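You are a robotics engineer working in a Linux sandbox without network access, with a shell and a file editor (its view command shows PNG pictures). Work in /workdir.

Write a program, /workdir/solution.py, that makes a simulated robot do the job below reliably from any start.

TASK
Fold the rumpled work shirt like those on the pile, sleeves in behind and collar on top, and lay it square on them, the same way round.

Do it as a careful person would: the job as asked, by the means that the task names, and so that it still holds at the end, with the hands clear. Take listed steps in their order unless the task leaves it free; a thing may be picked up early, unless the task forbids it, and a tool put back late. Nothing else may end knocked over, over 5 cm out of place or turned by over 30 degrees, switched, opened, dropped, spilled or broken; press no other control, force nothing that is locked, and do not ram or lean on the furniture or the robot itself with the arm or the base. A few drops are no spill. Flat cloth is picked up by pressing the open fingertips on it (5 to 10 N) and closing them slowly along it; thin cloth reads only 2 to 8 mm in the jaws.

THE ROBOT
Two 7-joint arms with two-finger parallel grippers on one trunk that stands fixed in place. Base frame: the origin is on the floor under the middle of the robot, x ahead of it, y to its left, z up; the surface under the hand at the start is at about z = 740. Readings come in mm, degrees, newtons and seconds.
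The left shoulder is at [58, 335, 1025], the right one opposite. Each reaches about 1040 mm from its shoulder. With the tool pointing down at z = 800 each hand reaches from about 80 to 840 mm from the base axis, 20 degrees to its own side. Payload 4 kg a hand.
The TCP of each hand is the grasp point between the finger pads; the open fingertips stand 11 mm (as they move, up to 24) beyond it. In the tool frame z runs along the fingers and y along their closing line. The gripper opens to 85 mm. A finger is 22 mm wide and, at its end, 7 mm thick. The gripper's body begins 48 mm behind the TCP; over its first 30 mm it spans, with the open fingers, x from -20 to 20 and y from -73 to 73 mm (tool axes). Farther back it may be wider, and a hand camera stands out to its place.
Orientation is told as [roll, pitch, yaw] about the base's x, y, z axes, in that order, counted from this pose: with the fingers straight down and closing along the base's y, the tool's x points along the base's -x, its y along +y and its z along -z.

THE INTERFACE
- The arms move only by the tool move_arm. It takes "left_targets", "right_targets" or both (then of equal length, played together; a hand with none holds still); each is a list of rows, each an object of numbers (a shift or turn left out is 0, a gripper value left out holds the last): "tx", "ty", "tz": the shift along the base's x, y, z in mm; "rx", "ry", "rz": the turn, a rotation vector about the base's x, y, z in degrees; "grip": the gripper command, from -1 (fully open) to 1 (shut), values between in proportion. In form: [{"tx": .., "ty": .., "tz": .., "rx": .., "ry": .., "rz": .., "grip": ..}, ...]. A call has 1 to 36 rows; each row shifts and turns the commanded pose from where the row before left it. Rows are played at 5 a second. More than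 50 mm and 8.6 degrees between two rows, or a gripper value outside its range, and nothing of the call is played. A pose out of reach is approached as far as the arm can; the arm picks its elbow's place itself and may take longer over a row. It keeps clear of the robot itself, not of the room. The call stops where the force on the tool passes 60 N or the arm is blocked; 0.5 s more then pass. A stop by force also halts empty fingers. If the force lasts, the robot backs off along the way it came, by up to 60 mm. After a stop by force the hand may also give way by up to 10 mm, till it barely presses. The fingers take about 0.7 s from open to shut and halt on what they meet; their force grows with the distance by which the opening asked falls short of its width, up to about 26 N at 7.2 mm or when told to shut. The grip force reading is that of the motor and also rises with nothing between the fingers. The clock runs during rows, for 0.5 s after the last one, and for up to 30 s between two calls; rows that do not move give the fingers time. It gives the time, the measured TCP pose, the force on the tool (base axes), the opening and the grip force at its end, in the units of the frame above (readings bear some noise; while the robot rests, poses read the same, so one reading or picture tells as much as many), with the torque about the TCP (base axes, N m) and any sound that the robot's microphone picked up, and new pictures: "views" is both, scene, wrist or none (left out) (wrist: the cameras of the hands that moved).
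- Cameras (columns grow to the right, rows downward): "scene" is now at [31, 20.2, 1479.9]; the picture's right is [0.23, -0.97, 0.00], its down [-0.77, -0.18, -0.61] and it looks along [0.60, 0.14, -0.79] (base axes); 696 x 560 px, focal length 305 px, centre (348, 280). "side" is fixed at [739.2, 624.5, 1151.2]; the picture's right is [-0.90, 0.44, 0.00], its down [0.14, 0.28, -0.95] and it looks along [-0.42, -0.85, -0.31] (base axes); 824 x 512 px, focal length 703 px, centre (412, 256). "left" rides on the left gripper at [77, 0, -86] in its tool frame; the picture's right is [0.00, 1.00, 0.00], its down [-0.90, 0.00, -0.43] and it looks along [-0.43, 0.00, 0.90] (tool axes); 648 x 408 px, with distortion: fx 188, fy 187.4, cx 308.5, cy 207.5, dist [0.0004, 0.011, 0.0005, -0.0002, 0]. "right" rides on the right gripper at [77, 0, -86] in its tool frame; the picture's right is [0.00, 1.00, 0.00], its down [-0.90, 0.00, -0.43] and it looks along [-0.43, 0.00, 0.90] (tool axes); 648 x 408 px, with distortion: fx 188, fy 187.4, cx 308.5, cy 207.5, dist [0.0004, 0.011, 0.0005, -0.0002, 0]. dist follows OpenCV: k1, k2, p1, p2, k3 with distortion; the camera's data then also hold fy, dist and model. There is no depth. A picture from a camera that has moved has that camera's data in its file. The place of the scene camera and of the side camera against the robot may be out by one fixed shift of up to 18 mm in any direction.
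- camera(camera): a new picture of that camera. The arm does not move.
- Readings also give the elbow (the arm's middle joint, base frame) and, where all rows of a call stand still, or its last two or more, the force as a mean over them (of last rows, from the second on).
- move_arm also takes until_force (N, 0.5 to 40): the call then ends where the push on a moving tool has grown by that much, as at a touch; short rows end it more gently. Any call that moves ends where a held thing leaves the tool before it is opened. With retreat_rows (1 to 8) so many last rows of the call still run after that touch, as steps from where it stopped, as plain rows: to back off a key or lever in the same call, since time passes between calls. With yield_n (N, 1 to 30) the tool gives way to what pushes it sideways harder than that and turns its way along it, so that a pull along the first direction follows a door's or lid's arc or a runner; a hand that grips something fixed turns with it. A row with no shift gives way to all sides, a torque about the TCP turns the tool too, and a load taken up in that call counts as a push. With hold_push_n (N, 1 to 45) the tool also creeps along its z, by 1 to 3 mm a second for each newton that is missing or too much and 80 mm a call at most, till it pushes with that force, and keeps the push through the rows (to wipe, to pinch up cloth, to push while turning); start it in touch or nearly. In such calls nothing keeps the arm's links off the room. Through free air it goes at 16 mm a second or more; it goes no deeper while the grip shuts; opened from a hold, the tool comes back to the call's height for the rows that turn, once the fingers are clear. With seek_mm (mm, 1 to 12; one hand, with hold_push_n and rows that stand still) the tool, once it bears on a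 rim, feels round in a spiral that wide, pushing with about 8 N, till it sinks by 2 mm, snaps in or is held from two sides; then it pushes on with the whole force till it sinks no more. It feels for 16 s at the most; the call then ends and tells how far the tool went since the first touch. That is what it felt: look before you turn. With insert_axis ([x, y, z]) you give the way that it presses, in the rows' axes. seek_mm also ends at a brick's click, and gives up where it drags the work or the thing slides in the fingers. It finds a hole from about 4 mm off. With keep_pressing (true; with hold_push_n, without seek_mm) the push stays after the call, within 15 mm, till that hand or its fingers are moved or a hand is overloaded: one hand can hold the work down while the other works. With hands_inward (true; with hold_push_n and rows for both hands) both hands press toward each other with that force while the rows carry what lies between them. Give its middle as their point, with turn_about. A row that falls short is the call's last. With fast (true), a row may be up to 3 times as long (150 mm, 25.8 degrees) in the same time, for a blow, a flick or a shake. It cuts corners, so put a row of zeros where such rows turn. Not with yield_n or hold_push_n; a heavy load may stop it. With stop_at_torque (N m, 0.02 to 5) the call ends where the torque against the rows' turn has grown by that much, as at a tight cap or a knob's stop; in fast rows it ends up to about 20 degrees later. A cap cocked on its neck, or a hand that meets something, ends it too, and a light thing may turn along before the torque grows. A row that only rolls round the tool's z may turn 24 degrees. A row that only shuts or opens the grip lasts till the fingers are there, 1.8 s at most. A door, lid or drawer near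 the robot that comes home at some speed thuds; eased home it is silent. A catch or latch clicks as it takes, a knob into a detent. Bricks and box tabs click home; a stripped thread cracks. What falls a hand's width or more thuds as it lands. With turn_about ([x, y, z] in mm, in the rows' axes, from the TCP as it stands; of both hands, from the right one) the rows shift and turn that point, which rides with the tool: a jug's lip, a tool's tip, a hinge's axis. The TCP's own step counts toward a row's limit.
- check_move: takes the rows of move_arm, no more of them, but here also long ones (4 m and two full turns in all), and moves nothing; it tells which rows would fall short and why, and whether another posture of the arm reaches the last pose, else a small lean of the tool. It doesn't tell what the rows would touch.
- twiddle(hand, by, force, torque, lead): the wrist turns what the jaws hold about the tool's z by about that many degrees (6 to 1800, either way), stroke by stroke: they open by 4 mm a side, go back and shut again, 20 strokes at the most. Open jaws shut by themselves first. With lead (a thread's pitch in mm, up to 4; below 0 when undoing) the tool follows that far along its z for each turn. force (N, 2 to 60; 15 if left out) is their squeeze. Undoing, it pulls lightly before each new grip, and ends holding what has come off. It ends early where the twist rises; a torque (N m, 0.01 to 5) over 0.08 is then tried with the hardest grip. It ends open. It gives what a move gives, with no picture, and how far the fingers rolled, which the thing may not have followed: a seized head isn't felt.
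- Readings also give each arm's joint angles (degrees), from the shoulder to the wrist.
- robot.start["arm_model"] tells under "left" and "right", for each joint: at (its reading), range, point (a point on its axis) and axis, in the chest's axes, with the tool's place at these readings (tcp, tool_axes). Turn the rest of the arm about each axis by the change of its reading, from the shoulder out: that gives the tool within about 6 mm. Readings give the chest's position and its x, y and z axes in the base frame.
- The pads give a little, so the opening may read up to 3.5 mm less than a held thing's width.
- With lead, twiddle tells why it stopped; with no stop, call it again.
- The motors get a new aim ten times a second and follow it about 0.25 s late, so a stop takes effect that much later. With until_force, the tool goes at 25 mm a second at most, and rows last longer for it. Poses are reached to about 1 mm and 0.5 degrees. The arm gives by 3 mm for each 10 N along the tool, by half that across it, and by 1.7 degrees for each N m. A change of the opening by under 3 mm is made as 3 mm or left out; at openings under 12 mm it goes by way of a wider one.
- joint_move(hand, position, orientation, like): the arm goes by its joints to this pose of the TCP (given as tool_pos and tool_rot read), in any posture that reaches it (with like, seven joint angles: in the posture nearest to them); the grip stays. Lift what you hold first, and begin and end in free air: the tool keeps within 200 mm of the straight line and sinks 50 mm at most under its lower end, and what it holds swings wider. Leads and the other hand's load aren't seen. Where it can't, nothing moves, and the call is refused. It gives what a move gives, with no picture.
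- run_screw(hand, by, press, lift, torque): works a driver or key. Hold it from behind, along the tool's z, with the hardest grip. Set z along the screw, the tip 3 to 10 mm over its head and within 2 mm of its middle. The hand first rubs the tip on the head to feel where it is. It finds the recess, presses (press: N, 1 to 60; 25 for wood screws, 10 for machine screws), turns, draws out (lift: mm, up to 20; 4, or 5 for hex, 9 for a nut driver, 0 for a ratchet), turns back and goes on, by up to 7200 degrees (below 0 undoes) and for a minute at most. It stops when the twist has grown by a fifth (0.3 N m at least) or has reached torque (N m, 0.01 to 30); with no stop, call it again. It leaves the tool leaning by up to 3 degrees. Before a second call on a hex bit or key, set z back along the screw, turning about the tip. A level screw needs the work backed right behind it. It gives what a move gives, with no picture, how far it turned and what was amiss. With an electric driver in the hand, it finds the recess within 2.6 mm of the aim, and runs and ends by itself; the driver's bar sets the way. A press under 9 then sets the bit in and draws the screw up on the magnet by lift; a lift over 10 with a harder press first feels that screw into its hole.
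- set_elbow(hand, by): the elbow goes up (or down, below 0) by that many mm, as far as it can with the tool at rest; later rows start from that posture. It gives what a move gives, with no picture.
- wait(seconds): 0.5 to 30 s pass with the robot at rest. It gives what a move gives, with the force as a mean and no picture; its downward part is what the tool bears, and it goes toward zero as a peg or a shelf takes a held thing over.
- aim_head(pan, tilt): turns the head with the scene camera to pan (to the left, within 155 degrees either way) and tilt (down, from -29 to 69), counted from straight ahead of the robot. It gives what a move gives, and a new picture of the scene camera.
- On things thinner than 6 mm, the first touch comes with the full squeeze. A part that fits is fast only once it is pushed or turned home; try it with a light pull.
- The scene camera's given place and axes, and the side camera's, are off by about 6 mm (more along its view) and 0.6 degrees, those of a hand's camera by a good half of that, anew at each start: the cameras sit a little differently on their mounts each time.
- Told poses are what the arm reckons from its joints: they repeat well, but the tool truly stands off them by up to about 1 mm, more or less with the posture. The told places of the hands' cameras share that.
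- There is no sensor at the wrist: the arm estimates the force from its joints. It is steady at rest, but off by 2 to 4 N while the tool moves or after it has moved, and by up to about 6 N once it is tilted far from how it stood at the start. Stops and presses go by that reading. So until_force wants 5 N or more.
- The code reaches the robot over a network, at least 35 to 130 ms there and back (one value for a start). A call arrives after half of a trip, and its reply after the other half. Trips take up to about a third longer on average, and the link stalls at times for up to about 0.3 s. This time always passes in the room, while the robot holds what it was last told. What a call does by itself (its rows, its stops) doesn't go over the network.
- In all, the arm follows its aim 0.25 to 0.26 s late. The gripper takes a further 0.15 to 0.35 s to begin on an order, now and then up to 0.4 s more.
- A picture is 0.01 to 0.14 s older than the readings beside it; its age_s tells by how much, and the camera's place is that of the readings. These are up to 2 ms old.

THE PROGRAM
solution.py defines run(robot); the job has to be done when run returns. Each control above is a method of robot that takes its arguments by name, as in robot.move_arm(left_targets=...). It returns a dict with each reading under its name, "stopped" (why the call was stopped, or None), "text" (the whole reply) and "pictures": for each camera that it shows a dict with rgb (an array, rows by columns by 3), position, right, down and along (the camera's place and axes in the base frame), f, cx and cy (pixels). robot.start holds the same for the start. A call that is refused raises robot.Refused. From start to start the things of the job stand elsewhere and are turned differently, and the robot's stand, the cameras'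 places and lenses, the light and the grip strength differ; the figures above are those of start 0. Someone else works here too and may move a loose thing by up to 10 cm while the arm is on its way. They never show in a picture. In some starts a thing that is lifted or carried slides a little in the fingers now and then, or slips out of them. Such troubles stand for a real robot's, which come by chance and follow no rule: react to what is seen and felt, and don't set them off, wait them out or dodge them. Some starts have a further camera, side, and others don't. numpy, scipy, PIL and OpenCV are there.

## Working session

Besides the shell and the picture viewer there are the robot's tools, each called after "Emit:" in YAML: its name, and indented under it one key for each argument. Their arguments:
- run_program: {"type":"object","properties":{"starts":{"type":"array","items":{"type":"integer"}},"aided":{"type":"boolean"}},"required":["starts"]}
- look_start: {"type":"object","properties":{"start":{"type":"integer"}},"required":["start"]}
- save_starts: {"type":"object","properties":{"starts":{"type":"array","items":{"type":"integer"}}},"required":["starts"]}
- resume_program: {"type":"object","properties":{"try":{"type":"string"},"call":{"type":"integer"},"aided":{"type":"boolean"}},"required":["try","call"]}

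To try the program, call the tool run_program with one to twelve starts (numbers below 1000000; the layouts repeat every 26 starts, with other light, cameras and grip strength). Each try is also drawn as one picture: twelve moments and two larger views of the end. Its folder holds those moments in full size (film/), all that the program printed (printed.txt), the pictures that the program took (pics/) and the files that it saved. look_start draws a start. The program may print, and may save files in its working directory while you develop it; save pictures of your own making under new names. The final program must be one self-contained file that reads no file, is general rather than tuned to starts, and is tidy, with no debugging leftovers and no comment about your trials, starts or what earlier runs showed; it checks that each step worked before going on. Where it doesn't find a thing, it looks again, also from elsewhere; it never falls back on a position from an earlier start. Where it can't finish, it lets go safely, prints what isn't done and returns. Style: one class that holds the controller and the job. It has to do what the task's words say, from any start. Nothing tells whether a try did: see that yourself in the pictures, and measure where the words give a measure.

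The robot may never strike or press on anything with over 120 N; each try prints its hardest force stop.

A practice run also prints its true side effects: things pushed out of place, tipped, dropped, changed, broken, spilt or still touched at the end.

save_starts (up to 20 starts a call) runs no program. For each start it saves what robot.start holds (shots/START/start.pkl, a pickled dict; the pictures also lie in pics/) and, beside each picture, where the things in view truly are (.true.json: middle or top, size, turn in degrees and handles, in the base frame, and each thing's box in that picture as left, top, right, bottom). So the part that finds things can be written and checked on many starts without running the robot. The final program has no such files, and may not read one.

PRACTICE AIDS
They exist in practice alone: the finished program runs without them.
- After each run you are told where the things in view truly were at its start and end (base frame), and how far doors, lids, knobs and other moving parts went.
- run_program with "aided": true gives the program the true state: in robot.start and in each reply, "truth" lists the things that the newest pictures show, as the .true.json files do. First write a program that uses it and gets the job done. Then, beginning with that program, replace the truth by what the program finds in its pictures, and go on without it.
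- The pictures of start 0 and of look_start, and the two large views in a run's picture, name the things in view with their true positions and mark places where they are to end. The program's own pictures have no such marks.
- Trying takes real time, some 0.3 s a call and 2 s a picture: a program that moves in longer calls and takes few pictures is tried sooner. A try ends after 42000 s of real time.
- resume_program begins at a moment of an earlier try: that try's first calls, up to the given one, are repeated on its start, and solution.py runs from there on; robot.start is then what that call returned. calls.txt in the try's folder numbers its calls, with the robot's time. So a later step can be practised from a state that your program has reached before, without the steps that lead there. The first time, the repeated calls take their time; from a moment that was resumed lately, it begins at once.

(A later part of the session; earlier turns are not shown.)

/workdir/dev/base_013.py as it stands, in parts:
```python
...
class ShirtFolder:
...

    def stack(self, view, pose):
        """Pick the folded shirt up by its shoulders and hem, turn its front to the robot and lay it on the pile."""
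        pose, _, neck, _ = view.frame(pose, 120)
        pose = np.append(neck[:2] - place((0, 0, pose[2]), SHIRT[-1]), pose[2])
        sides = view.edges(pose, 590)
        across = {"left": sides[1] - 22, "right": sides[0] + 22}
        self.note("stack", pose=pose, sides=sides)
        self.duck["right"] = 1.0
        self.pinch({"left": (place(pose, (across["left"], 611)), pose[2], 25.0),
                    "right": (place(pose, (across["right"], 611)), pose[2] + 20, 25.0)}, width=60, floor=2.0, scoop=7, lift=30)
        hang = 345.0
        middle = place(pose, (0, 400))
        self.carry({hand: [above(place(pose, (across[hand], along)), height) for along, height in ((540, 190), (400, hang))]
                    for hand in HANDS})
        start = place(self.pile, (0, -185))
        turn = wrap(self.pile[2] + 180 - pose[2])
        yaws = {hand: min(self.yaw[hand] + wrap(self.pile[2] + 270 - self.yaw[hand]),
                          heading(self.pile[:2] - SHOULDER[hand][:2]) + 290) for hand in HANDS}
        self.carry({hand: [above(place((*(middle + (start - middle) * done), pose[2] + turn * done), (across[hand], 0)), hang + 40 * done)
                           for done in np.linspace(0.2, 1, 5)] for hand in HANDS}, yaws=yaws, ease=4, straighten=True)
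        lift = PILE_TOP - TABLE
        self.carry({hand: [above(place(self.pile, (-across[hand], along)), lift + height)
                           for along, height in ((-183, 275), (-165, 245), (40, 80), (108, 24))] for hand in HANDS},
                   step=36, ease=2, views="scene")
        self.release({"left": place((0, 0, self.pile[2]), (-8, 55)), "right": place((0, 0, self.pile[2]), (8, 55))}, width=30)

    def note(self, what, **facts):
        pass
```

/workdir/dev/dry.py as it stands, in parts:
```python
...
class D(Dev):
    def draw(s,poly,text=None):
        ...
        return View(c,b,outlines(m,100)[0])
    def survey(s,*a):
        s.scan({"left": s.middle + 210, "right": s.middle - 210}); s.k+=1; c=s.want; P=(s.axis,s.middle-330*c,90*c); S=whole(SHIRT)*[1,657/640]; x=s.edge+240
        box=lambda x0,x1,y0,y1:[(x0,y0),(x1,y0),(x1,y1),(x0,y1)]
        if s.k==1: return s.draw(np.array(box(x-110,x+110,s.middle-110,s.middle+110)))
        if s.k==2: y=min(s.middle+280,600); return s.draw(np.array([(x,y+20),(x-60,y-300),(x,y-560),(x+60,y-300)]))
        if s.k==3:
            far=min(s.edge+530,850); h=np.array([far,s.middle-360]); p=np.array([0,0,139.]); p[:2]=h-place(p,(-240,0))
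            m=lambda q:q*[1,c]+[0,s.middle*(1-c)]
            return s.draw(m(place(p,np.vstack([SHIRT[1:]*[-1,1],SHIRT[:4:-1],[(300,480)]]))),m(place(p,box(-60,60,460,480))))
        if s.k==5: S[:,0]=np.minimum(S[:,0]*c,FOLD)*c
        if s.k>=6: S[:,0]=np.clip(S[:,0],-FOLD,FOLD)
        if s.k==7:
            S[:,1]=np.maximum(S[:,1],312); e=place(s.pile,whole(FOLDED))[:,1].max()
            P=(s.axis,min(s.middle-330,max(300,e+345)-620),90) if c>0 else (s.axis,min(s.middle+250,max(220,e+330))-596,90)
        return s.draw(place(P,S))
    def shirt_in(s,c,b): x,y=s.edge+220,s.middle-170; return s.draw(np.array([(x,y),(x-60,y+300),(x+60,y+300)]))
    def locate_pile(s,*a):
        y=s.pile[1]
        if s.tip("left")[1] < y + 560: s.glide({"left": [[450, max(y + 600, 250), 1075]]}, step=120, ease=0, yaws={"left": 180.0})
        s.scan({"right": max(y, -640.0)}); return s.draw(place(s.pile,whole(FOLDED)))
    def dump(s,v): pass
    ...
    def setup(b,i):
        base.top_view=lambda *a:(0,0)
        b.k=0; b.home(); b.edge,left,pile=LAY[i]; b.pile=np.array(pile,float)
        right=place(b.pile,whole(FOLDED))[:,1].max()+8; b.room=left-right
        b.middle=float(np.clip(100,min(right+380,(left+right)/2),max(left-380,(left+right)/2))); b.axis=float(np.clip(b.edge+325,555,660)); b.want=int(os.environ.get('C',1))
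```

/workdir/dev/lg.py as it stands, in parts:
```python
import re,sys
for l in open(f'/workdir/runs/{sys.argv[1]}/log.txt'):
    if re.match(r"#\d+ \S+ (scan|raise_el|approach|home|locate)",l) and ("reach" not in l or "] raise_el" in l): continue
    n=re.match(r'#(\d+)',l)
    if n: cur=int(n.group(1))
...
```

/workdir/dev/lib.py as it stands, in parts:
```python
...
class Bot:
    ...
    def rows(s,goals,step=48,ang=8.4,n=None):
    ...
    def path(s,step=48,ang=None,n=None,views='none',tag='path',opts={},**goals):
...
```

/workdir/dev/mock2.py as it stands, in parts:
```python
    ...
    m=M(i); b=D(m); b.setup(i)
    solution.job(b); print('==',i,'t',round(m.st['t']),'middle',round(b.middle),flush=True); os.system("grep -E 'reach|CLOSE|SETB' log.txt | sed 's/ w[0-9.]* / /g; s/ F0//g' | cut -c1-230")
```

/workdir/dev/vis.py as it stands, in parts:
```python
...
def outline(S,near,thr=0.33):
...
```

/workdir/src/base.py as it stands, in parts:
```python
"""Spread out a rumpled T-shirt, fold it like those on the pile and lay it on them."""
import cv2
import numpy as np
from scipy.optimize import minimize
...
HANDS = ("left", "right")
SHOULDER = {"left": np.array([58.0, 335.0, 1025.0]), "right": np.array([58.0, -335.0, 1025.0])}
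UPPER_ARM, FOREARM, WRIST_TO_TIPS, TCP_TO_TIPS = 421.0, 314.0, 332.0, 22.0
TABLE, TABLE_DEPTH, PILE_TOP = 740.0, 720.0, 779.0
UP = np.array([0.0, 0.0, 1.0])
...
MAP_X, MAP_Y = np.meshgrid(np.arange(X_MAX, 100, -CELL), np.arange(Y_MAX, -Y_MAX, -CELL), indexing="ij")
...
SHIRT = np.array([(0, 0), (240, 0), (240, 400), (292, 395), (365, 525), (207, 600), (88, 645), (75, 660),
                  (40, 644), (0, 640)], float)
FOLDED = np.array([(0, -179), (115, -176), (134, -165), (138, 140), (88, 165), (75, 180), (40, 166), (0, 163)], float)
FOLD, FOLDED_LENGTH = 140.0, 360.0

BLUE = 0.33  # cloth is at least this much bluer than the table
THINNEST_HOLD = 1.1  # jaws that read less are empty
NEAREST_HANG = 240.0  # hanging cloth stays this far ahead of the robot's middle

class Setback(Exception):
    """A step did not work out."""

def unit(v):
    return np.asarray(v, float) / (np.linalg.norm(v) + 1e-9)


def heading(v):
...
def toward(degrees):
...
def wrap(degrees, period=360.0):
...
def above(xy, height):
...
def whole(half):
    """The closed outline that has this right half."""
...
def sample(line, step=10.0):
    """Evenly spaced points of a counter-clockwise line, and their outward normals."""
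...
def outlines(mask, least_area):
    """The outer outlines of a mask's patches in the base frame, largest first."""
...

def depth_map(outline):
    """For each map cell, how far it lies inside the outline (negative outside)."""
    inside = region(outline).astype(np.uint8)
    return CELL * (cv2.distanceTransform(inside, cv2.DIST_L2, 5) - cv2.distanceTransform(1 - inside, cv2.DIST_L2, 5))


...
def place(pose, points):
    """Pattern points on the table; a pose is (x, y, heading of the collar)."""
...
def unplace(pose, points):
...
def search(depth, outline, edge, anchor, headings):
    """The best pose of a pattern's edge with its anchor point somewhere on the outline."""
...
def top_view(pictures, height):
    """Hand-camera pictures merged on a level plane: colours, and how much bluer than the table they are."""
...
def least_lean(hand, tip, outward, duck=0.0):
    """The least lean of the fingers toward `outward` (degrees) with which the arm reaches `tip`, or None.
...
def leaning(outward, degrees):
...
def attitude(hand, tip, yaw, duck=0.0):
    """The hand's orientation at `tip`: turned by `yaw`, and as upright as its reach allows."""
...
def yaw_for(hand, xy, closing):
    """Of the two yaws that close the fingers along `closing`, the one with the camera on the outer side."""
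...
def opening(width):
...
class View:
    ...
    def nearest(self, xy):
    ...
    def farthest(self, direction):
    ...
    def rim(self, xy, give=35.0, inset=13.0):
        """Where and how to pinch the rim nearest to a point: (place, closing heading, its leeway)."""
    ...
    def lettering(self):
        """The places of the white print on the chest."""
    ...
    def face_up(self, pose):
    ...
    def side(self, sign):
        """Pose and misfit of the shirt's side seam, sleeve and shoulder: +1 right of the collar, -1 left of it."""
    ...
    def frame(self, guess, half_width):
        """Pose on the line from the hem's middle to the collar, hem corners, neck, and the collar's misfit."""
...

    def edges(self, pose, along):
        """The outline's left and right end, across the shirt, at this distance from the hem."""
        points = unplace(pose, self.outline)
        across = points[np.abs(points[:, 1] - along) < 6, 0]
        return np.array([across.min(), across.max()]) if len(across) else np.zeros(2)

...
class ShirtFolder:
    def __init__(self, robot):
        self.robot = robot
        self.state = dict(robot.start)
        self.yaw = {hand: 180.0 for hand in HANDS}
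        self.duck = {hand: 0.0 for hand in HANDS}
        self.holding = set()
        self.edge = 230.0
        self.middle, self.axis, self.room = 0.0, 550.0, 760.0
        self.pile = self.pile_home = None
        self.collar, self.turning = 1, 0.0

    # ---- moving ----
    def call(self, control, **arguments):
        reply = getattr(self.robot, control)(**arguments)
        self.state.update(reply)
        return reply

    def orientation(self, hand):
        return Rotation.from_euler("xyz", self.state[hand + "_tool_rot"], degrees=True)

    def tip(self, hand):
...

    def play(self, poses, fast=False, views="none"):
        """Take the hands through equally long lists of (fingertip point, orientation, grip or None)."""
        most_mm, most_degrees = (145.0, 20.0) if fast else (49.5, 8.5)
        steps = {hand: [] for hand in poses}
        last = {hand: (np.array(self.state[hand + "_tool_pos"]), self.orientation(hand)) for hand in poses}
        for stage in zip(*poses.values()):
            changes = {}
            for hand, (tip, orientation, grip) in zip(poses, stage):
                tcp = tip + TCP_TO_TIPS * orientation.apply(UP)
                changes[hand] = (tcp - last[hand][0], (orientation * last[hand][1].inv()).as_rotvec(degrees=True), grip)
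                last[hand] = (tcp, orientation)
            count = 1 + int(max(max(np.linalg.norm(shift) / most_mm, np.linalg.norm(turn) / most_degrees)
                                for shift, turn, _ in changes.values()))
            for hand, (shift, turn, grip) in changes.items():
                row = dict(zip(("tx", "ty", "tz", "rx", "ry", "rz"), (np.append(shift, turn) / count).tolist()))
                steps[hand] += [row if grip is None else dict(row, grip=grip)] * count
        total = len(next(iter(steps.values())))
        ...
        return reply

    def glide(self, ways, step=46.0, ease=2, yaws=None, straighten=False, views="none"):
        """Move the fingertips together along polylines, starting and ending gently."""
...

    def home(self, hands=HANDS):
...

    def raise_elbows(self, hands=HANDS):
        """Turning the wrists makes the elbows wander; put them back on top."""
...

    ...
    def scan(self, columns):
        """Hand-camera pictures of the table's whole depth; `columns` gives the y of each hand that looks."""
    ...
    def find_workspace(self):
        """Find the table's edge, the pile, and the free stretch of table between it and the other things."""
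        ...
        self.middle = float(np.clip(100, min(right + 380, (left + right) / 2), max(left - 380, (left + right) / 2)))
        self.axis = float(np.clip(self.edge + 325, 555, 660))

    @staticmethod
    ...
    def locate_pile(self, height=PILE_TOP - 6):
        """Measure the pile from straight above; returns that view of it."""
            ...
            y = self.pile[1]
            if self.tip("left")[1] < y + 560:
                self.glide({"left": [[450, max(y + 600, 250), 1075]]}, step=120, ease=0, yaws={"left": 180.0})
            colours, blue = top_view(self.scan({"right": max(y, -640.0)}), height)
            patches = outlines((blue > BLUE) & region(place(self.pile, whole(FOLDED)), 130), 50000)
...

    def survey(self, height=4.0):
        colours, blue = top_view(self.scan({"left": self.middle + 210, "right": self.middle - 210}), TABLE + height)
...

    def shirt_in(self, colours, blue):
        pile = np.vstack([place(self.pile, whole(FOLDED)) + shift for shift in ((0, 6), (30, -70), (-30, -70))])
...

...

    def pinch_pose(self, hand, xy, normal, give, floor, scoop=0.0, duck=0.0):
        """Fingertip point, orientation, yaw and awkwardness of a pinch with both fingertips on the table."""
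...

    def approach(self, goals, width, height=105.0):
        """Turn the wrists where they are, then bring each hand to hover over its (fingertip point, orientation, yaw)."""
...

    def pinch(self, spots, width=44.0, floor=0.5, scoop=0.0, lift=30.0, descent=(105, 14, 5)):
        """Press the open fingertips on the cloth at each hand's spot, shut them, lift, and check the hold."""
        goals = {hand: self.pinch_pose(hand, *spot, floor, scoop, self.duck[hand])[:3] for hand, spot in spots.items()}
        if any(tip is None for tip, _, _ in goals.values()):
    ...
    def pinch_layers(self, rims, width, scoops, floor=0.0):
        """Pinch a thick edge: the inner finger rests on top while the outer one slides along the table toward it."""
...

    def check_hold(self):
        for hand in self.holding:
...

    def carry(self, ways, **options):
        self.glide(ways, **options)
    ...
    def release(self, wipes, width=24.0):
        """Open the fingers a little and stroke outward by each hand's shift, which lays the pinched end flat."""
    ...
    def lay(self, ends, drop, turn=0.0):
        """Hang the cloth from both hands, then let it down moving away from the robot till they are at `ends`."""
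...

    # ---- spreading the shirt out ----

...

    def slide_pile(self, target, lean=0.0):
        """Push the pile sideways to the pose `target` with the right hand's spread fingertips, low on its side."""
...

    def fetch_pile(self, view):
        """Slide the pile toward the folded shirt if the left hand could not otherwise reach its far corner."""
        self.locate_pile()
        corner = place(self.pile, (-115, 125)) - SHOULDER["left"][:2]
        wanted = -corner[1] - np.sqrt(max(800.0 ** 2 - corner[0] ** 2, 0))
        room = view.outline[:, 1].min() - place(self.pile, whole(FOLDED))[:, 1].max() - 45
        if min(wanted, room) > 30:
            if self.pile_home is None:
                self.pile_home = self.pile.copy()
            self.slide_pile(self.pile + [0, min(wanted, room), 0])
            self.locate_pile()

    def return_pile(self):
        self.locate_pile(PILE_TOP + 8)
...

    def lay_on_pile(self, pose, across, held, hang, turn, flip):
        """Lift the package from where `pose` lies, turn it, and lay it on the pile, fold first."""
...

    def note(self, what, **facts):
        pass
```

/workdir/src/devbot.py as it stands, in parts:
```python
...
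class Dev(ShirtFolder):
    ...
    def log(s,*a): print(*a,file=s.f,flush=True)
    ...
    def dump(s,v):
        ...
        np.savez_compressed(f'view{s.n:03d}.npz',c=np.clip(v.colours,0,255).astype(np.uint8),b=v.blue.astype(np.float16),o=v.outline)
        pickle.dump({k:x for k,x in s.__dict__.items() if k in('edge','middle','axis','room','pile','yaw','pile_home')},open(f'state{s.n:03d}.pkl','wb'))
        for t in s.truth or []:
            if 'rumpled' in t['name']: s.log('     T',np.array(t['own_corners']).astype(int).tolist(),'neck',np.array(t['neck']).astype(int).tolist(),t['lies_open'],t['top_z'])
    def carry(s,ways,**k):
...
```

```bash
cd /workdir && cp src/base.py dev/base_015.py && python3 - <<'E'
s=open('src/base.py').read()
def rep(a,b,n=1):
    global s
    assert s.count(a)>=1,a
    s=s.replace(a,b) if n==0 else s.replace(a,b,n)
def between(a,b,new):
    global s
    i=s.index(a); j=s.index(b,i); s=s[:i]+new+s[j:]
rep('import cv2\n','import re\n\nimport cv2\n')
rep('THINNEST_HOLD = 1.1  # jaws that read less are empty\n','ONE_LAYER, TWO_LAYERS = 1.1, 2.0  # the least that the jaws read with so much cloth in them\n')
rep('THINNEST_HOLD','ONE_LAYER',0)
rep('''        self.collar, self.turning = 1, 0.0
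''','''        self.bias = {hand: np.zeros(3) for hand in HANDS}
''')
rep('''        self.state.update(reply)
        return reply
''','''        self.state.update(reply)
        for hand, picture in (reply.get("pictures") or {}).items():
            if hand in HANDS:
                picture["position"] = picture["position"] - self.orientation(hand).apply(self.bias[hand])
        return reply
''')
between('    def play(self','    def glide(','''    def play(self, poses, fast=False, views="none", resumed=0):
        """Take the hands through equally long lists of (fingertip point, orientation, grip or None)."""
        most_mm, most_degrees = (145.0, 20.0) if fast else (49.5, 8.5)
        steps, stages = {hand: [] for hand in poses}, []
        last = {hand: (np.array(self.state[hand + "_tool_pos"]), self.orientation(hand)) for hand in poses}
        for number, stage in enumerate(zip(*poses.values())):
            changes = {}
            for hand, (tip, orientation, grip) in zip(poses, stage):
                tcp = tip + TCP_TO_TIPS * orientation.apply(UP)
                changes[hand] = (tcp - last[hand][0], (orientation * last[hand][1].inv()).as_rotvec(degrees=True), grip)
                last[hand] = (tcp, orientation)
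            count = 1 + int(max(max(np.linalg.norm(shift) / most_mm, np.linalg.norm(turn) / most_degrees)
                                for shift, turn, _ in changes.values()))
            stages += [number] * count
            for hand, (shift, turn, grip) in changes.items():
                row = dict(zip(("tx", "ty", "tz", "rx", "ry", "rz"), (np.append(shift, turn) / count).tolist()))
                steps[hand] += [row if grip is None else dict(row, grip=grip)] * count
        for first in range(0, len(stages), 36):
            reply = self.call("move_arm", fast=fast, views=views if first + 36 >= len(stages) else "none",
                              **{hand + "_targets": rows[first:first + 36] for hand, rows in steps.items()})
            slip = re.search(r"row (\\d+).*left the tool", reply["stopped"] or "")
            if slip and resumed < 3 and self.hold() >= ONE_LAYER:
                number = stages[min(first + int(slip.group(1)), len(stages)) - 1]
                return self.play({hand: way[number:] for hand, way in poses.items()}, fast, views, resumed + 1)
            if slip:
                raise Slip("the cloth slipped out of the fingers")
            if reply["stopped"]:
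                raise Setback(f"the arms were stopped ({reply['stopped']})")
        for hand in poses:
            if np.linalg.norm(np.array(self.state[hand + "_tool_pos"]) - last[hand][0]) > 25:
                raise Setback(f"the {hand} hand fell short")
        return reply

''')
rep('''def unit(v):''','''class Slip(Setback):
    """A hand that should hold cloth is empty."""


def unit(v):''')
rep('''    def raise_elbows(''','''    def park(self, hand, y):
        """Take an idle hand at least as far to its own side as `y`."""
        tip = self.tip(hand)
        if (y - tip[1]) * SHOULDER[hand][1] > 0:
            self.glide({hand: [[440, y, 1075]]}, step=120, ease=0, yaws={hand: 180.0})

    def raise_elbows(''')
rep('''        self.axis = float(np.clip(self.edge + 325, 555, 660))
''','''        self.axis = max(self.edge + 305, 555.0)

    def calibrate(self, hand, xy, height):
        """Find how far a hand's camera sees things off their place: look at the cloth at `xy` twice, half a turn apart."""
        target = np.append(xy, height)
        outward = unit((target - SHOULDER[hand])[:2])
        neutral = heading(outward) + 180
        for lean in range(0, 50, 5):
            tilt = leaning(outward, lean)
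            needed = least_lean(hand, target + tilt.apply([0, 0, 330]) + np.append(20 * outward, 0), outward)
            if needed is not None and needed <= lean:
                break
        self.glide({hand: [target + tilt.apply([0, 0, 330])]}, step=120, ease=0, yaws={hand: neutral})
        seen = []
        for yaw in (neutral - 90, neutral, neutral + 90, neutral):
            turn = tilt * Rotation.from_euler("z", yaw, degrees=True)
            tip = target + turn.apply([CAMERA_OUT * (yaw != neutral), 0, 330])
            reply = self.play({hand: [(tip, turn, -1.0)]}, fast=True, views="none" if yaw == neutral else "wrist")
            self.raise_elbows([hand])
            if yaw != neutral:
                near = np.hypot(MAP_X - xy[0], MAP_Y - xy[1]) < 260
                patches = outlines((top_view([reply["pictures"][hand]], height)[1] > BLUE) & near, 8000)
                seen += [(centre(patch), turn) for patch in patches[:1]]
        if len(seen) == 2 and np.linalg.norm(seen[0][0] - seen[1][0]) < 30:
            self.bias[hand] += seen[0][1].inv().apply(np.append(seen[0][0] - seen[1][0], 0) / 2) * [1, 1, 0]
        self.note("bias " + hand, bias=self.bias[hand], lean=lean)
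''')
rep('TCP_TO_TIPS = 421.0, 314.0, 332.0, 22.0','TCP_TO_TIPS, CAMERA_OUT = 421.0, 314.0, 332.0, 22.0, 77.0')
rep('''def depth_map(''','''def centre(outline):
    moments = cv2.moments(np.float32(outline))
    return np.array([moments["m10"], moments["m01"]]) / moments["m00"]


def depth_map(''')
rep('''            if self.tip("left")[1] < y + 560:
                self.glide({"left": [[450, max(y + 600, 250), 1075]]}, step=120, ease=0, yaws={"left": 180.0})
''','''            self.park("left", y + 560)
''')
between('    def pinch_pose(','    def approach(','''    def pinch_pose(self, hand, xy, normal, give, floor=0.0, scoop=0.0, duck=0.0, hover=105.0):
        """Fingertip point, orientation, yaw and awkwardness of a pinch with both fingertips on the table."""
        options = []
        for closing in normal + np.linspace(-give, give, 9):
            outward = toward(closing + 90)
            radial = outward @ unit(xy - SHOULDER[hand][:2])
            outward = outward * np.sign(radial + 1e-6)
            under_wrist = xy + WRIST_TO_TIPS * np.radians(scoop) * toward(closing)
            leans = [least_lean(hand, above(under_wrist, height), outward, duck) for height in (floor, floor + hover - 40)]
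            if None not in leans and max(map(abs, leans)) < 56:
                lean, yaw = max(leans, key=abs), yaw_for(hand, xy, closing)
                turn = leaning(outward, lean) * leaning(toward(closing), -scoop) * Rotation.from_euler("z", yaw, degrees=True)
                tip = above(xy, floor + 9 * abs(np.sin(np.radians(lean))))
                options.append((tip, turn, yaw, (1 - duck) * abs(lean) + 0.15 * abs(closing - normal) + 80 * duck * (1 - abs(radial))))
        return min(options, key=lambda option: option[3], default=(None, None, None, np.inf))

''')
rep('floor, scoop, self.duck[hand])[:3] for hand, spot in spots.items()}','floor, scoop, self.duck[hand], descent[0])[:3] for hand, spot in spots.items()}')
between('    def check_hold(','    def carry(','''    def take(self, view, choose, least=TWO_LAYERS, width=44.0, **how):
        """Pinch the spots that `choose` finds in a view; after a poor hold, look again and open wider."""
        for attempt in range(3):
            spots = choose(view)
            try:
                self.pinch(spots, width + 14 * (attempt > 0), **how)
                if self.hold() >= least or attempt == 2:
                    return {hand: spot[0] for hand, spot in spots.items()}
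            except Slip:
                pass
            self.glide({hand: [above(self.tip(hand)[:2], 10)] for hand in spots}, ease=0)
            self.release({hand: 35 * toward(spot[1]) for hand, spot in spots.items()})
            before, view = view, self.survey()
            if np.linalg.norm(centre(view.outline) - centre(before.outline)) > 25:
                raise Setback("the shirt was moved")
        raise Setback("the cloth could not be pinched")

    def hold(self):
        """The thinnest hold of the hands that should hold cloth."""
        return min((self.state[hand + "_width"] for hand in self.holding), default=np.inf)

    def check_hold(self):
        if self.hold() < ONE_LAYER:
            raise Slip("a hand holds no cloth")

''')
between('    # ---- spreading the shirt out','    def slide_pile(','''    def let_go(self):
        """After a setback: put down what is still held on the free part of the table, and clear the hands."""
        held = [hand for hand in HANDS if hand in self.holding and self.state[hand + "_width"] >= ONE_LAYER]
        keep = held[0] if held and self.tip(held[0])[2] > TABLE + 90 else None
        self.holding = {keep} - {None}
        for hand in HANDS:
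            if hand != keep:
                tip, turn = self.tip(hand), self.orientation(hand)
                self.play({hand: [(tip, turn, opening(50)), (tip + 70 * turn.apply(UP), turn, None)]})
                self.glide({hand: [np.append(tip[:2], max(tip[2], 1000.0))]}, step=90, ease=0, straighten=True)
        if keep:
            self.trail_down(keep)
        self.home()

    # ---- spreading the shirt out ----

    @staticmethod
    def heap_spot(view, direction):
        return view.rim(view.farthest(direction), give=55, inset=28)

    def trail_down(self, hand):
        """Hang the shirt from one hand and let it down in a line, so that its lowest corner ends up at the left."""
        x, y = self.edge + 240, min(self.middle + min(280, self.room / 2 - 170), 600.0 if hand == "left" else 330.0)
        end = max(y - 560, self.middle - 280)
        if hand == "left":
            self.park("right", end - 280)
        else:
            self.park("left", y + 330)
        self.carry({hand: [above((x, y), 790)]}, step=90, ease=3, yaws={hand: 180.0}, straighten=True)
        self.carry({hand: [above((x, y), 660), above((x, end), 70)]}, step=60, ease=1)
        self.release({hand: np.array([0.0, -10.0])}, width=70)

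    def trail(self, view, direction):
        """Take the shirt by its outermost spot in this direction and let it down in a line."""
        spot = self.heap_spot(view, direction)
        hand = min(HANDS, key=lambda h: self.pinch_pose(h, *spot, scoop=8)[3] + 20 * (h == "right"))
        if hand == "left":
            self.park("right", spot[0][1] - 330)
        else:
            self.park("left", spot[0][1] + 330)
        self.take(view, lambda seen: {hand: self.heap_spot(seen, direction)}, ONE_LAYER, **THICK_PINCH, floor=2)
        self.trail_down(hand)

    def lay_by_diagonal(self, view, choose, **how):
        """Hang the shirt from the left hand, take its lowest corner with the right, and lay it out between them."""
        x, y = self.edge + 220, self.middle - 170
        self.park("right", min(y - 260, choose(view)[0][1] - 340))
        self.take(view, lambda seen: {"left": choose(seen)}, ONE_LAYER, **how)
        self.park("right", y - 260)
        self.carry({"left": [above((x, y), 860)]}, step=90, ease=3, yaws={"left": 180.0})
        self.carry({"left": [above((x, y + 10), 770), above((x, y + 380), 420)],
                    "right": [self.tip("right"), [x - 20, y - 200, 1030]]}, step=60, ease=1, yaws={"right": 180.0})
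        for attempt in range(3):
            tail = self.shirt_in(*top_view([self.call("camera", camera="right")["pictures"]["right"]], TABLE + 4))
            spot = tail.rim(tail.farthest([0, -1]), give=40, inset=13 + 8 * attempt)
            try:
                self.pinch({"right": spot}, 44 + 16 * attempt)
                break
            except Slip:
                self.holding.discard("right")
                self.check_hold()
                self.play({"right": [(self.tip("right"), self.orientation("right"), -1.0)]})
                self.glide({"right": [[x - 20, y - 200, 1030]]}, step=90, ease=0, yaws={"right": 180.0})
        else:
            raise Setback("the lowest corner could not be pinched")
        half = min(y + 780 - spot[0][1], 720.0, self.room - 70) / 2
        far = min(self.edge + 530, 850.0)
        ends = {"left": np.array([far, self.middle + half - 10]), "right": np.array([far, self.middle - half - 10])}
        self.lay(ends, 530)
        return list(ends.values())

    def lay_by_side(self, view, pose, sign):
        """Take one side by its shoulder and hem corner, and lay the shirt along the table with that side farthest."""
        def choose(seen):
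            return {"left": seen.rim(place(pose, SHOULDER_HOLD * [sign, 1]), give=30),
                    "right": seen.rim(seen.hem_corner(pose, sign), give=40)}

        held = self.take(view, choose)
        target = (self.axis, self.middle - 345, 90.0)
        ends = {"left": place(target, SHOULDER_HOLD - (52, 20)), "right": place(target, (186, 18))}
        self.lay(ends, 365 + SHOULDER_HOLD[0] - 10, turn=wrap(90 - heading(held["left"] - held["right"])) / 2)

    def open_pose(self, view):
        """The shirt's pose if it lies open with its collar to the left, else None; and whether it lies flat, too."""
        points, normals = sample(whole(SHIRT))
        body = np.abs(points[:, 0]) < 241
        guess = search(view.depth, view.outline, (points[body], normals[body]), np.zeros(2), range(66, 120, 6))[0]
        pose, corners, neck, cost = view.frame(guess, 200)
        length, skew = np.linalg.norm(neck[:2] - pose[:2]), abs(wrap(neck[2] - pose[2]))
        slant = abs(wrap(heading(corners[-1] - corners[1]) - 90 - pose[2]))
        width = min(np.ptp(view.edges(pose, along)) for along in (40, 200, 330))
        creases = view.creases(pose, FOLD, 30, 600)
        self.note("flat?", pose=pose, collar=cost, length=length, skew=skew, hem=slant, width=width, up=view.face_up(pose), creases=creases)
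        if cost > 7 or not 590 < length < 690 or max(skew, slant) > 16 or width < 385:
            return None, False
        return pose, cost < 6 and 620 < length < 680 and skew < 9 and slant < 8 and width > 425 and creases < 0.03

    def spread(self):
        """Lay the shirt flat and face down along the table; returns its view and pose."""
        ends, flips = [], 0
        for _ in range(9):
            view = self.survey()
            pose, flat = self.open_pose(view)
            if pose is not None and flat and not view.face_up(pose):
                return view, pose
            if pose is not None and flips < 4:
                flips += 1
                self.lay_by_side(view, pose, -1)
                continue
            sides = []
            for sign in (1, -1):
                pose, cost = view.side(sign)
                expected = any(np.linalg.norm(place(pose, (240 * sign, 0)) - end) < 130 for end in ends)
                self.note("side", sign=sign, pose=pose, cost=cost, expected=expected, up=view.face_up(pose))
                if cost < (20 if expected else 9.5) and flips < 4:
                    sides.append((cost, sign, pose))
            _, sign, pose = min(sides, key=lambda side: side[0], default=(0, 0, None))
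            if sign and wrap(pose[2]) > 0:
                self.lay_by_side(view, pose, sign)
                ends, flips = [np.array([self.axis + 240, self.middle - 345])], flips + 1
            elif not (ends or sign) and self.pinch_pose("left", *self.heap_spot(view, RIGHT), 7, 8, hover=170)[0] is not None:
                ends = self.lay_by_diagonal(view, lambda seen: self.heap_spot(seen, RIGHT), **THICK_PINCH, floor=7)
            else:
                self.trail(view, -RIGHT if sign else RIGHT)
                ends, flips = self.lay_by_diagonal(self.survey(), lambda seen: seen.rim(seen.farthest([0, 1]), give=40)), 0
        raise Setback("the shirt would not lie flat")

    # ---- folding ----

    def fold_over(self, spots, targets, rise, pull_in):
        """Swing the pinched edge over in an arc from `spots` to `targets`."""
        inward = unit(spots["left"] - spots["right"]) * pull_in / 2
        ways = {}
        for hand, nearer in zip(HANDS, (-inward, inward)):
            middle, radius = (spots[hand] + targets[hand]) / 2 + nearer, (spots[hand] - targets[hand]) / 2
            ways[hand] = [above(middle + radius * np.cos(angle), rise + 0.8 * np.linalg.norm(radius) * np.sin(angle))
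                          for angle in np.radians([25, 50, 75, 105, 130, 155, 180])]
        self.carry(ways, step=max(36.0, min(46.0, np.linalg.norm(radius) / 5)), ease=1)

    def fold_side(self, view, pose, sign):
        """Fold the far (+1) or the near (-1) side with its sleeve onto the back."""
        def choose(seen):
            return {"left": seen.rim(place(pose, (275 * sign, 568)), give=30), "right": seen.rim(seen.hem_corner(pose, sign), give=40)}

        held = self.take(view, choose, lift=15)
        slack = {"left": 48, "right": 24}
        targets = {hand: place(pose, unplace(pose, xy) * [-1, 1] + [sign * (2 * FOLD + slack[hand]), 0]) for hand, xy in held.items()}
        self.fold_over(held, targets, 14, self.pull_in)
        self.release({hand: place((0, 0, pose[2]), (-wipe * sign, 0)) for hand, wipe in (("left", 36), ("right", 50))})
        view = self.survey(7)
        self.note("sides", edges=[view.edges(pose, a) for a in (40, 150, 300, 450, 570)], neck=unplace(pose, view.frame(pose, 120)[2][:2]))
        return view

    def far_and_near(self, spots):
        """Share out two spots that lie one behind the other; the near hand ducks under the far one's arm."""
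        spots = sorted(spots, key=lambda spot: -spot[0][0])
        far, near = min((HANDS, HANDS[::-1]), key=lambda hands: max(
            self.pinch_pose(hand, *spot, 3.0)[3] for hand, spot in zip(hands, spots)) + 8 * (hands[0] == "right"))
        self.duck[near] = 1.0
        return dict(zip((far, near), spots))

    def fold_hem(self, view, pose):
        """Roll the hem over onto the shoulders; returns the package's view and the pose that the hem had."""
        pose, _, neck, _ = view.frame(pose, 120)
        length, way = np.linalg.norm(neck[:2] - pose[:2]), toward(pose[2])

        def choose(seen):
            return self.far_and_near([(place(pose, (across, seen.ends(pose, across)[0] + 14)), pose[2] + 180, 45.0)
                                      for across in seen.edges(pose, 40) + (26, -26)])

        held = self.take(view, choose, floor=2.0, scoop=4, lift=20)
        drag = place(pose, (0, 620))[1] - max(300.0, place(self.pile, whole(FOLDED))[:, 1].max() + 375)
        if drag > 40:
            self.carry({hand: [above(xy + 8 * way, 70), above(xy + (12 - drag) * way, 70)] for hand, xy in held.items()}, ease=1)
            pose, held = np.append(pose[:2] - drag * way, pose[2]), {hand: xy - drag * way for hand, xy in held.items()}
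        reach = 2 * (length + 15 - FOLDED_LENGTH) - 76
        stations = ((30, 75), (110, 85), (reach - 150, 85), (reach - 40, 46), (reach, self.hem_height))
        self.carry({hand: [above(xy + ahead * way, height) for ahead, height in stations] for hand, xy in held.items()}, ease=1)
        self.release({hand: 58 * way for hand in HANDS})
        view = self.survey(12)
        self.note("package", edges=[view.edges(pose, a) for a in (350, 400, 500, 570)], ends=[view.ends(pose, a) for a in (-115, -75, 0, 75, 115)])
        return view, pose

    # ---- stacking ----

''')
between('    def fetch_pile(','    def return_pile(','''    def fetch_pile(self, view):
        """Slide the pile toward the folded shirt if the left hand could not otherwise reach over it."""
        self.locate_pile()
        wanted = max(-corner[1] - np.sqrt(max(reach ** 2 - corner[0] ** 2, 0)) for corner, reach in zip(
            place(self.pile, [(-115, 205), (-115, -180)]) - SHOULDER["left"][:2], self.reaches))
        room = view.outline[:, 1].min() - place(self.pile, whole(FOLDED))[:, 1].max() - 70
        if min(wanted, room) > 30:
            if self.pile_home is None:
                self.pile_home = self.pile.copy()
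            self.slide_pile(self.pile + [0, min(wanted, room), 0])
            self.locate_pile()

''')
between('    def lay_on_pile(','    def note(','''    def stack(self, view, pose):
        """Lift the package by its fold, turn it, and lay it on the pile collar first, toward the robot."""
        pose = view.package(pose)
        sides, length = view.edges(pose, 45), max(view.ends(pose, across)[1] for across in (-75, 75))
        self.note("stack", pose=pose, sides=sides, length=length)
        across = {"left": sides[1] - self.grip_in, "right": sides[0] + self.grip_in}
        self.duck["right"] = float(pose[1] > 60)
        self.grip_fold(view, pose, across)
        held = {hand: unplace(pose, self.tip(hand)[:2]) for hand in HANDS}
        bite = np.mean([xy[1] for xy in held.values()])
        hang = length - self.bite
        across = {hand: xy[0] for hand, xy in held.items()}
        self.carry({hand: [above(place(pose, (across[hand], bite + ahead * hang)), rise * hang + 15)
                           for ahead, rise in ((0, 0.1), (0.25, 0.6), (0.7, 1.0), (0.75, 1.15))] for hand in HANDS}, views="both")
        lift, last = PILE_TOP - TABLE, self.bite - length / 2
        origin, start = place(pose, (0, bite + 0.75 * hang)), place(self.pile, (0, last + hang + 25))
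        turn = wrap(self.pile[2] + 180 - pose[2])
        yaws = {hand: np.clip(self.yaw[hand] + turn, *(heading(self.pile[:2] - SHOULDER[hand][:2]) + 180 + np.array([-115, 115])))
                for hand in HANDS}
        self.carry({hand: [above(place((*(origin + (start - origin) * done), pose[2] + turn * done), (across[hand], 0)), hang + lift + 35)
                           for done in np.linspace(0.2, 1, 5)] for hand in HANDS}, yaws=yaws, step=38, ease=5, straighten=True, views="both")
        stations = ((hang + 25, hang), (hang - 25, hang - 40), (90, 70), (35, 30), (0, 20))
        self.carry({hand: [above(place(self.pile, (-across[hand], last + ahead)), lift + height) for ahead, height in stations]
                    for hand in HANDS}, step=36, ease=2, views="both")
        self.release({hand: place((0, 0, self.pile[2]), (0, -self.last_wipe)) for hand in HANDS}, width=40)

    def grip_fold(self, view, pose, across):
        if self.layers:
            self.pinch_layers({hand: (place(pose, (across[hand], view.ends(pose, across[hand])[0] - 7)), pose[2] + 180, 20.0)
                               for hand in HANDS}, *self.layers)
        else:
            self.take(view, lambda seen: {hand: (place(pose, (across[hand], seen.ends(pose, across[hand])[0] + 18)), pose[2] + 180, 25.0)
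                                          for hand in HANDS}, width=54, floor=3.0, scoop=5, lift=15)

    pull_in, hem_height, reaches, grip_in, bite, last_wipe, layers = 10, 24, (930, 860), 32, 28, 45, None

''')
rep('''    def edges(self, pose, along):''','''    def hem_corner(self, pose, sign):
        expected = place(pose, (240 * sign, 0))
        near = self.outline[np.linalg.norm(self.outline - expected, axis=1) < 110]
        return near[(near @ place((0, 0, pose[2]), (0.7 * sign, -1))).argmax()] if len(near) else self.nearest(expected)

    def package(self, guess):
        """The pose of the folded shirt: in the middle of its fold, heading between its sides."""
        fold = self.ends(guess, 0)[0]
        middles = [place(guess, (self.edges(guess, fold + along).mean(), fold + along)) for along in range(40, 261, 20)]
        direction = np.polyfit(np.arange(len(middles)), middles, 1)[0]
        pose = np.append(np.mean(middles, axis=0), heading(direction))
        return np.append(place(pose, (0, np.mean([self.ends(pose, across)[0] for across in (-90, 0, 90)]))), pose[2])

    def edges(self, pose, along):''')
rep('''FOLD, FOLDED_LENGTH = 140.0, 360.0
''','''FOLD, FOLDED_LENGTH = 140.0, 360.0
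SHOULDER_HOLD = np.array([262.0, 574.0])  # where the sleeve's upper edge is in line with the side seam
THICK_PINCH = {"width": 56.0, "scoop": 8.0, "descent": (170, 80, 50, 25, 10)}
RIGHT = np.array([-0.2, -1.0])
''')
rep('''    def note(self, what''','''    def prepare(self):
        self.home()
        self.find_workspace()
        self.calibrate("right", self.pile[:2], PILE_TOP - 6)
        heap = centre(self.survey(30).outline)
        self.park("right", heap[1] - 450)
        self.calibrate("left", heap, TABLE + 30)

    def note(self, what''')
open('src/base.py','w').write(s)
E
grep -n "collar\b" src/base.py | head -20; cat dev/mock.py | head -70
```

```text
20:# Half outlines in mm (across, toward the collar): the shirt from its hem, a folded one from its middle.
123:    """Pattern points on the table; a pose is (x, y, heading of the collar)."""
292:        """Pose and misfit of the shirt's side seam, sleeve and shoulder: +1 right of the collar, -1 left of it."""
298:        """Pose on the line from the hem's middle to the collar, hem corners, neck, and the collar's misfit."""
301:        collar, cost = min((refine(self.depth, (points[top], normals[top]), np.append(place(guess, shift), guess[2]))
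304:        hem, neck = (corners[1] + corners[-1]) / 2, place(collar, SHIRT[-1])
305:        return np.append(hem, heading(neck - hem)), corners, np.append(neck, collar[2]), cost
758:        """The shirt's pose if it lies open with its collar to the left, else None; and whether it lies flat, too."""
767:        self.note("flat?", pose=pose, collar=cost, length=length, skew=skew, hem=slant, width=width, up=view.face_up(pose), creases=creases)
911:        """Lift the package by its fold, turn it, and lay it on the pile collar first, toward the robot."""
"""kinematic stand-in for the robot, to catch coding errors before a slow run"""
import sys,pickle,json,os,numpy as np
sys.path.insert(0,'/workdir/dev'); sys.path.insert(0,'/workdir')
from scipy.spatial.transform import Rotation as Rot
import kin
class Refused(Exception): pass
class Mock:
    Refused=Refused
    def __init__(s,i):
        s.start=pickle.load(open(f'/workdir/shots/{i}/start.pkl','rb'))
        s.start['truth']=json.load(open(f'/workdir/shots/{i}/pics/000_scene.true.json'))['things']
        s.st=dict(s.start); s.arm=kin.load(i); s.q={h:np.array(s.start[h+'_joint angles']) for h in s.arm}
    def out(s,dt,text='',pics=True):
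        s.st['t']+=dt; s.st['text']=text
        for h in s.arm:
            p,R,P,_=s.arm[h].fk(s.q[h]); s.st[h+'_tool_pos']=p.round(1).tolist(); s.st[h+'_tool_rot']=Rot.from_matrix(R@kin.R0.T).as_euler('xyz',degrees=True).tolist()
            s.st[h+'_joint angles']=s.q[h].round(0).tolist(); s.st[h+'_elbow']=P[3].tolist()
        r=dict(s.st)
        if not pics: r['pictures']={}
        return r
    def joint_move(s,hand,position,orientation,like):
        s.q[hand],e,a=s.arm[hand].ik(np.array(position,float),Rot.from_euler('xyz',orientation,degrees=True),like); return s.out(8,pics=False)
    def move_arm(s,left_targets=None,right_targets=None,views='none',fast=False,**kw):
        text='';n=0
        if left_targets and right_targets: assert len(left_targets)==len(right_targets)
        for h,rows in (('left',left_targets),('right',right_targets)):
            if not rows: continue
            assert 1<=len(rows)<=36; n=len(rows)
            p=np.array(s.st[h+'_tool_pos']); r=Rot.from_euler('xyz',s.st[h+'_tool_rot'],degrees=True)
            for k,row in enumerate(rows):
                d=np.array([row.get(a,0) for a in('tx','ty','tz')]); w=np.array([row.get(a,0) for a in('rx','ry','rz')])
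                assert np.linalg.norm(d)<=(150 if fast else 50) and np.linalg.norm(w)<=(25.8 if fast else 8.6),(k,row)
                assert -1<=row.get('grip',0)<=1
                p=p+d; r=Rot.from_rotvec(w,degrees=True)*r
                s.q[h],e,a=s.arm[h].ik(p,r,s.q[h])
                if e>3 or a>2: text+=f'{h} out of reach row {k} {e:.0f} {a:.0f} {s.q[h].round()}\n'
                if 'grip' in row: s.st[h+'_width']=max(4,(1-row['grip'])*42.5)
        return s.out(n*.2+.6,text,views not in('none',None))
    def set_elbow(s,hand,by):
        A=s.arm[hand]; q=s.q[hand].copy(); p,R,P,_=A.fk(q); rot=Rot.from_matrix(R@kin.R0.T)
        for _ in range(80):
            x,R,P,ax=A.fk(q); J=np.vstack([np.cross(ax,x-P).T/300,ax.T]); n=np.linalg.svd(J)[2][-1]*4
            c=[A.ik(p,rot,np.clip(q+sg*n,A.lim[:,0],A.lim[:,1]))[0] for sg in(1,-1)]; b=max(c,key=lambda q:A.fk(q)[2][3][2])
            if A.fk(b)[2][3][2]<P[3][2]+.02: break
            q=b
        s.q[hand]=q; return s.out(2,pics=False)
    def aim_head(s,pan,tilt): return s.out(1)
    def camera(s,camera): return s.out(.1)
    def wait(s,seconds): return s.out(seconds,pics=False)
if __name__=='__main__':
    import solution
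    for i in map(int,sys.argv[1:]):
        d=f'/tmp/mock_start{i}'; os.makedirs(d,exist_ok=True); os.chdir(d)
        if os.path.exists('log.txt'): os.remove('log.txt')
        m=Mock(i); solution.run(m); print(i,'t',m.st['t']); os.system("grep reach log.txt | cut -c1-260")
```

```bash
cd /workdir && sed -i 's/self.axis = max(self.edge + 305, 555.0)/self.axis = max(self.edge + 305, 605.0)/; s/= 10, 24, (930, 860), 32, 28, 45, None/= 10, 24, (930, 860), 32, 45, 45, None/' src/base.py && python3 - <<'E'
s=open('src/devbot.py').read()
s=s.replace("""s.log('     T',np.array(t['own_corners']).astype(int).tolist(),'neck',np.array(t['neck']).astype(int).tolist(),t['lies_open'],t['top_z'])""",
"""s.log('     T',np.array(t['own_corners']).astype(int).tolist(),'neck',np.array(t['neck']).astype(int).tolist(),t['lies_open'],t['top_z'],*(['C',np.array(t['corners']+[t['centre']]).astype(int).tolist()] if s.n>70 else []))""")
s=s.replace("k in('edge','middle','axis','room','pile','yaw','pile_home')","k in('edge','middle','axis','room','pile','yaw','pile_home','bias')")
s+='''
    def stack_a(self, view, pose):
        pose = view.package(pose)
        sides, length = view.edges(pose, 280), max(view.ends(pose, across)[1] for across in (-75, 75))
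        across = {"left": sides[1] - 36, "right": sides[0] + 36}
        top = {hand: view.ends(pose, across[hand])[1] for hand in HANDS}
        self.note("stack", pose=pose, sides=sides, top=list(top.values()), length=length)
        self.duck["right"] = 1.0
        self.pinch_layers({"left": (place(pose, (across["left"], top["left"] + 7)), pose[2], 15.0),
                           "right": (place(pose, (across["right"], top["right"] + 7)), pose[2] + 10, 15.0)}, 84, (14, 30))
        hang = np.mean([unplace(pose, self.tip(hand)[:2])[1] for hand in HANDS])
        across = {hand: unplace(pose, self.tip(hand)[:2])[0] for hand in HANDS}
        turn=wrap(self.pile[2] + 180 - pose[2]); first=-length/2-18
        self.carry({hand: [above(place(pose, (across[hand], hang - back * hang)), rise * hang + 15)
                           for back, rise in ((0, 0.1), (0.25, 0.6), (0.7, 1.0), (0.75, 1.15))] for hand in HANDS})
        middle, start = place(pose, (0, 0.25 * hang)), place(self.pile, (0, first))
        yaws = {hand: np.clip(self.yaw[hand] + turn, *(heading(self.pile[:2] - SHOULDER[hand][:2]) + 180 + np.array([-115, 115]))) for hand in HANDS}
        lift = PILE_TOP - TABLE
        self.carry({hand: [above(place((*(middle + (start - middle) * done), pose[2] + turn * done), (-across[hand]*-1, 0)), hang + lift + 35)
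                           for done in np.linspace(0.2, 1, 5)] for hand in HANDS}, yaws=yaws, ease=4, straighten=True, views="both")
        self.carry({hand: [above(place(self.pile, (-across[hand], first + ahead * hang)), lift + 18 + rise * (hang - 18))
                           for ahead, rise in ((0, 1), (0.05, 0.93), (0.25, 0.76), (0.55, 0.47), (0.85, 0.16), (1, 0))] for hand in HANDS},
                   step=36, ease=2, views="both")
        poses={}
        for hand in HANDS:
            a=-across[hand]; way=[above(place(self.pile,(a*k,first+hang+d)),lift+h) for k,d,h in((.97,25,14),(.94,55,9),(.9,85,5),(.9,120,4),(.9,125,90))]
            poses[hand]=[(self.tip(hand),self.orientation(hand),opening(36))]+[(p,attitude(hand,p,self.yaw[hand]),None) for p in way]
        self.holding=set(); self.play(poses)
    def result(b):
        pile=b.pile.copy(); v=b.locate_pile(PILE_TOP+15); b.dump(v); b.pile=pile
        b.note('placed',edges=[v.edges(pile,a) for a in(-150,0,120)],ends=[v.ends(pile,a) for a in(-115,-75,0,75,115)],print=unplace(pile,v.lettering()).mean(0) if len(v.lettering()) else 0)
        for t in b.truth or []:
            if 'rumpled' in t['name']:
                P=[q for q in b.truth if 'folded' in q['name']][0]; P=np.array(P['centre'][:2]+[P['yaw']+90])
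                b.note('true',corners=unplace(P,np.array(t['corners'])[:,:2]),centre=unplace(P,t['centre'][:2]),neck=unplace(P,t['neck'][:2]),own=unplace(P,np.array(t['own_corners'])[:,:2]),top=t['top_z']-779)
        for k,(dx,dy) in enumerate(((0,0),(0,200),(-200,0))):
            c=np.append(place(pile,(-dy,dx)),PILE_TOP+(300,170,170)[k]); d=unit(np.append(pile[:2],PILE_TOP)-c)
        b.call('aim_head',pan=heading(pile[:2]),tilt=42)
'''
open('src/devbot.py','w').write(s)
s=open('dev/dry.py').read()
i=s.index('    def survey'); j=s.index('    def shirt_in')
s=s[:i]+'''    def survey(s,*a):
        s.scan({"left": s.middle + 210, "right": s.middle - 210}); s.k+=1; P=(s.axis,s.middle-332,90); S=whole(SHIRT); x=s.edge+270
        box=lambda x0,x1,y0,y1:[(x0,y0),(x1,y0),(x1,y1),(x0,y1)]
        if s.k<=2: return s.draw(np.array([(x,s.middle-90)+125*toward(a) for a in range(0,360,20)]))
        if s.k==3:
            far=min(s.edge+530,850); h=np.array([far,s.middle-360]); p=np.array([0,0,139.]); p[:2]=h-place(p,(-240,0))
            return s.draw(place(p,np.vstack([SHIRT[1:]*[-1,1],SHIRT[:4:-1],[(300,480)]])))
        S[:,0]=np.minimum(S[:,0],255)
        if s.k==4: return s.draw(place(P,S),place(P,box(-60,60,460,480)))
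        if s.k==6: S[:,0]=np.minimum(S[:,0],FOLD)
        if s.k>=7: S[:,0]=np.clip(S[:,0],-FOLD,FOLD)
        if s.k==8:
            S[:,1]=np.maximum(S[:,1],300); e=place(s.pile,whole(FOLDED))[:,1].max()
            P=(s.axis,min(s.middle-332,max(300,e+375)-620),90)
        return s.draw(place(P,S))
    def find_workspace(s): s.scan({"left": 290, "right": -290}); s.locate_pile()
'''+s[j:]
s=s.replace('''        if s.tip("left")[1] < y + 560: s.glide({"left": [[450, max(y + 600, 250), 1075]]}, step=120, ease=0, yaws={"left": 180.0})''','''        s.park("left",y+560)''')
s=s.replace("base.top_view=lambda *a:(0,0)","base.top_view=lambda *a:(0,MAP_X*0)").replace("np.clip(b.edge+325,555,660)","max(b.edge+305,605)").replace("x,y=s.edge+220,s.middle-170; return","x,y=s.edge+220,s.middle-190; return")
s=s.replace("b.k=0; b.home();","b.k=0;")
open('dev/dry.py','w').write(s)
s=open('dev/mock.py').read()
s=s.replace("        if not pics: r['pictures']={}","        r['pictures']={}")
open('dev/mock.py','w').write(s)
E
cat > solution.py <<'E'
import sys; sys.path.insert(0,'/workdir/src')
from devbot import *
V={22:dict(),1:dict(layers=(60,(6,14)),bite=52),8:dict(grip_in=50,pull_in=2),11:dict(layers=(50,(10,24)),last_wipe=30,hem_height=30),21:dict(old=1,reaches=(860,860)),18:dict(grip_in=40,last_wipe=20)}
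def job(b,v={}):
    b.__dict__.update(v)
    try:
        b.prepare(); b.note('ws',edge=b.edge,middle=b.middle,axis=b.axis,room=b.room)
        b.call('aim_head',pan=heading([550,b.middle-100]),tilt=42)
        view,pose=b.spread()
        for sign in(1,-1): view=b.fold_side(view,pose,sign)
        view,pose=b.fold_hem(view,pose); b.fetch_pile(view)
        (b.stack_a if v.get('old') else b.stack)(view,pose)
        b.result()
        if hasattr(b.robot,'arm'): b.return_pile()
    except Setback as e:
        b.log('SETBACK',e); b.let_go(); b.survey()
def run(robot):
    job(Dev(robot),V[int(os.getcwd().split('start')[-1])%26])
E
sed -i 's/solution.job(b);/solution.job(b,solution.V.get(i,{}));/' dev/mock2.py
time python3 dev/mock2.py 22 1 8 11 21 18 2>&1 | tail -60
```

```text
Traceback (most recent call last):
  File "/workdir/dev/mock2.py", line 28, in <module>
    solution.job(b,solution.V.get(i,{})); print('==',i,'t',round(m.st['t']),'middle',round(b.middle),flush=True); os.system("grep -E 'reach|CLOSE|SETB' log.txt | sed 's/ w[0-9.]* / /g; s/ F0//g' | cut -c1-230")
    ~~~~~~~~~~~~^^^^^^^^^^^^^^^^^^^^^^^^
  File "/workdir/solution.py", line 13, in job
    b.result()
    ~~~~~~~~^^
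  File "/workdir/src/devbot.py", line 67, in result
    P=[q for q in b.truth if 'folded' in q['name']][0]; P=np.array(P['centre'][:2]+[P['yaw']+90])
      ~~~~~~~~~~~~~~~~~~~~~~~~~~~~~~~~~~~~~~~~~~~~~^^^
IndexError: list index out of range
real	0m4.794s
user	0m4.119s
sys	0m0.301s
```

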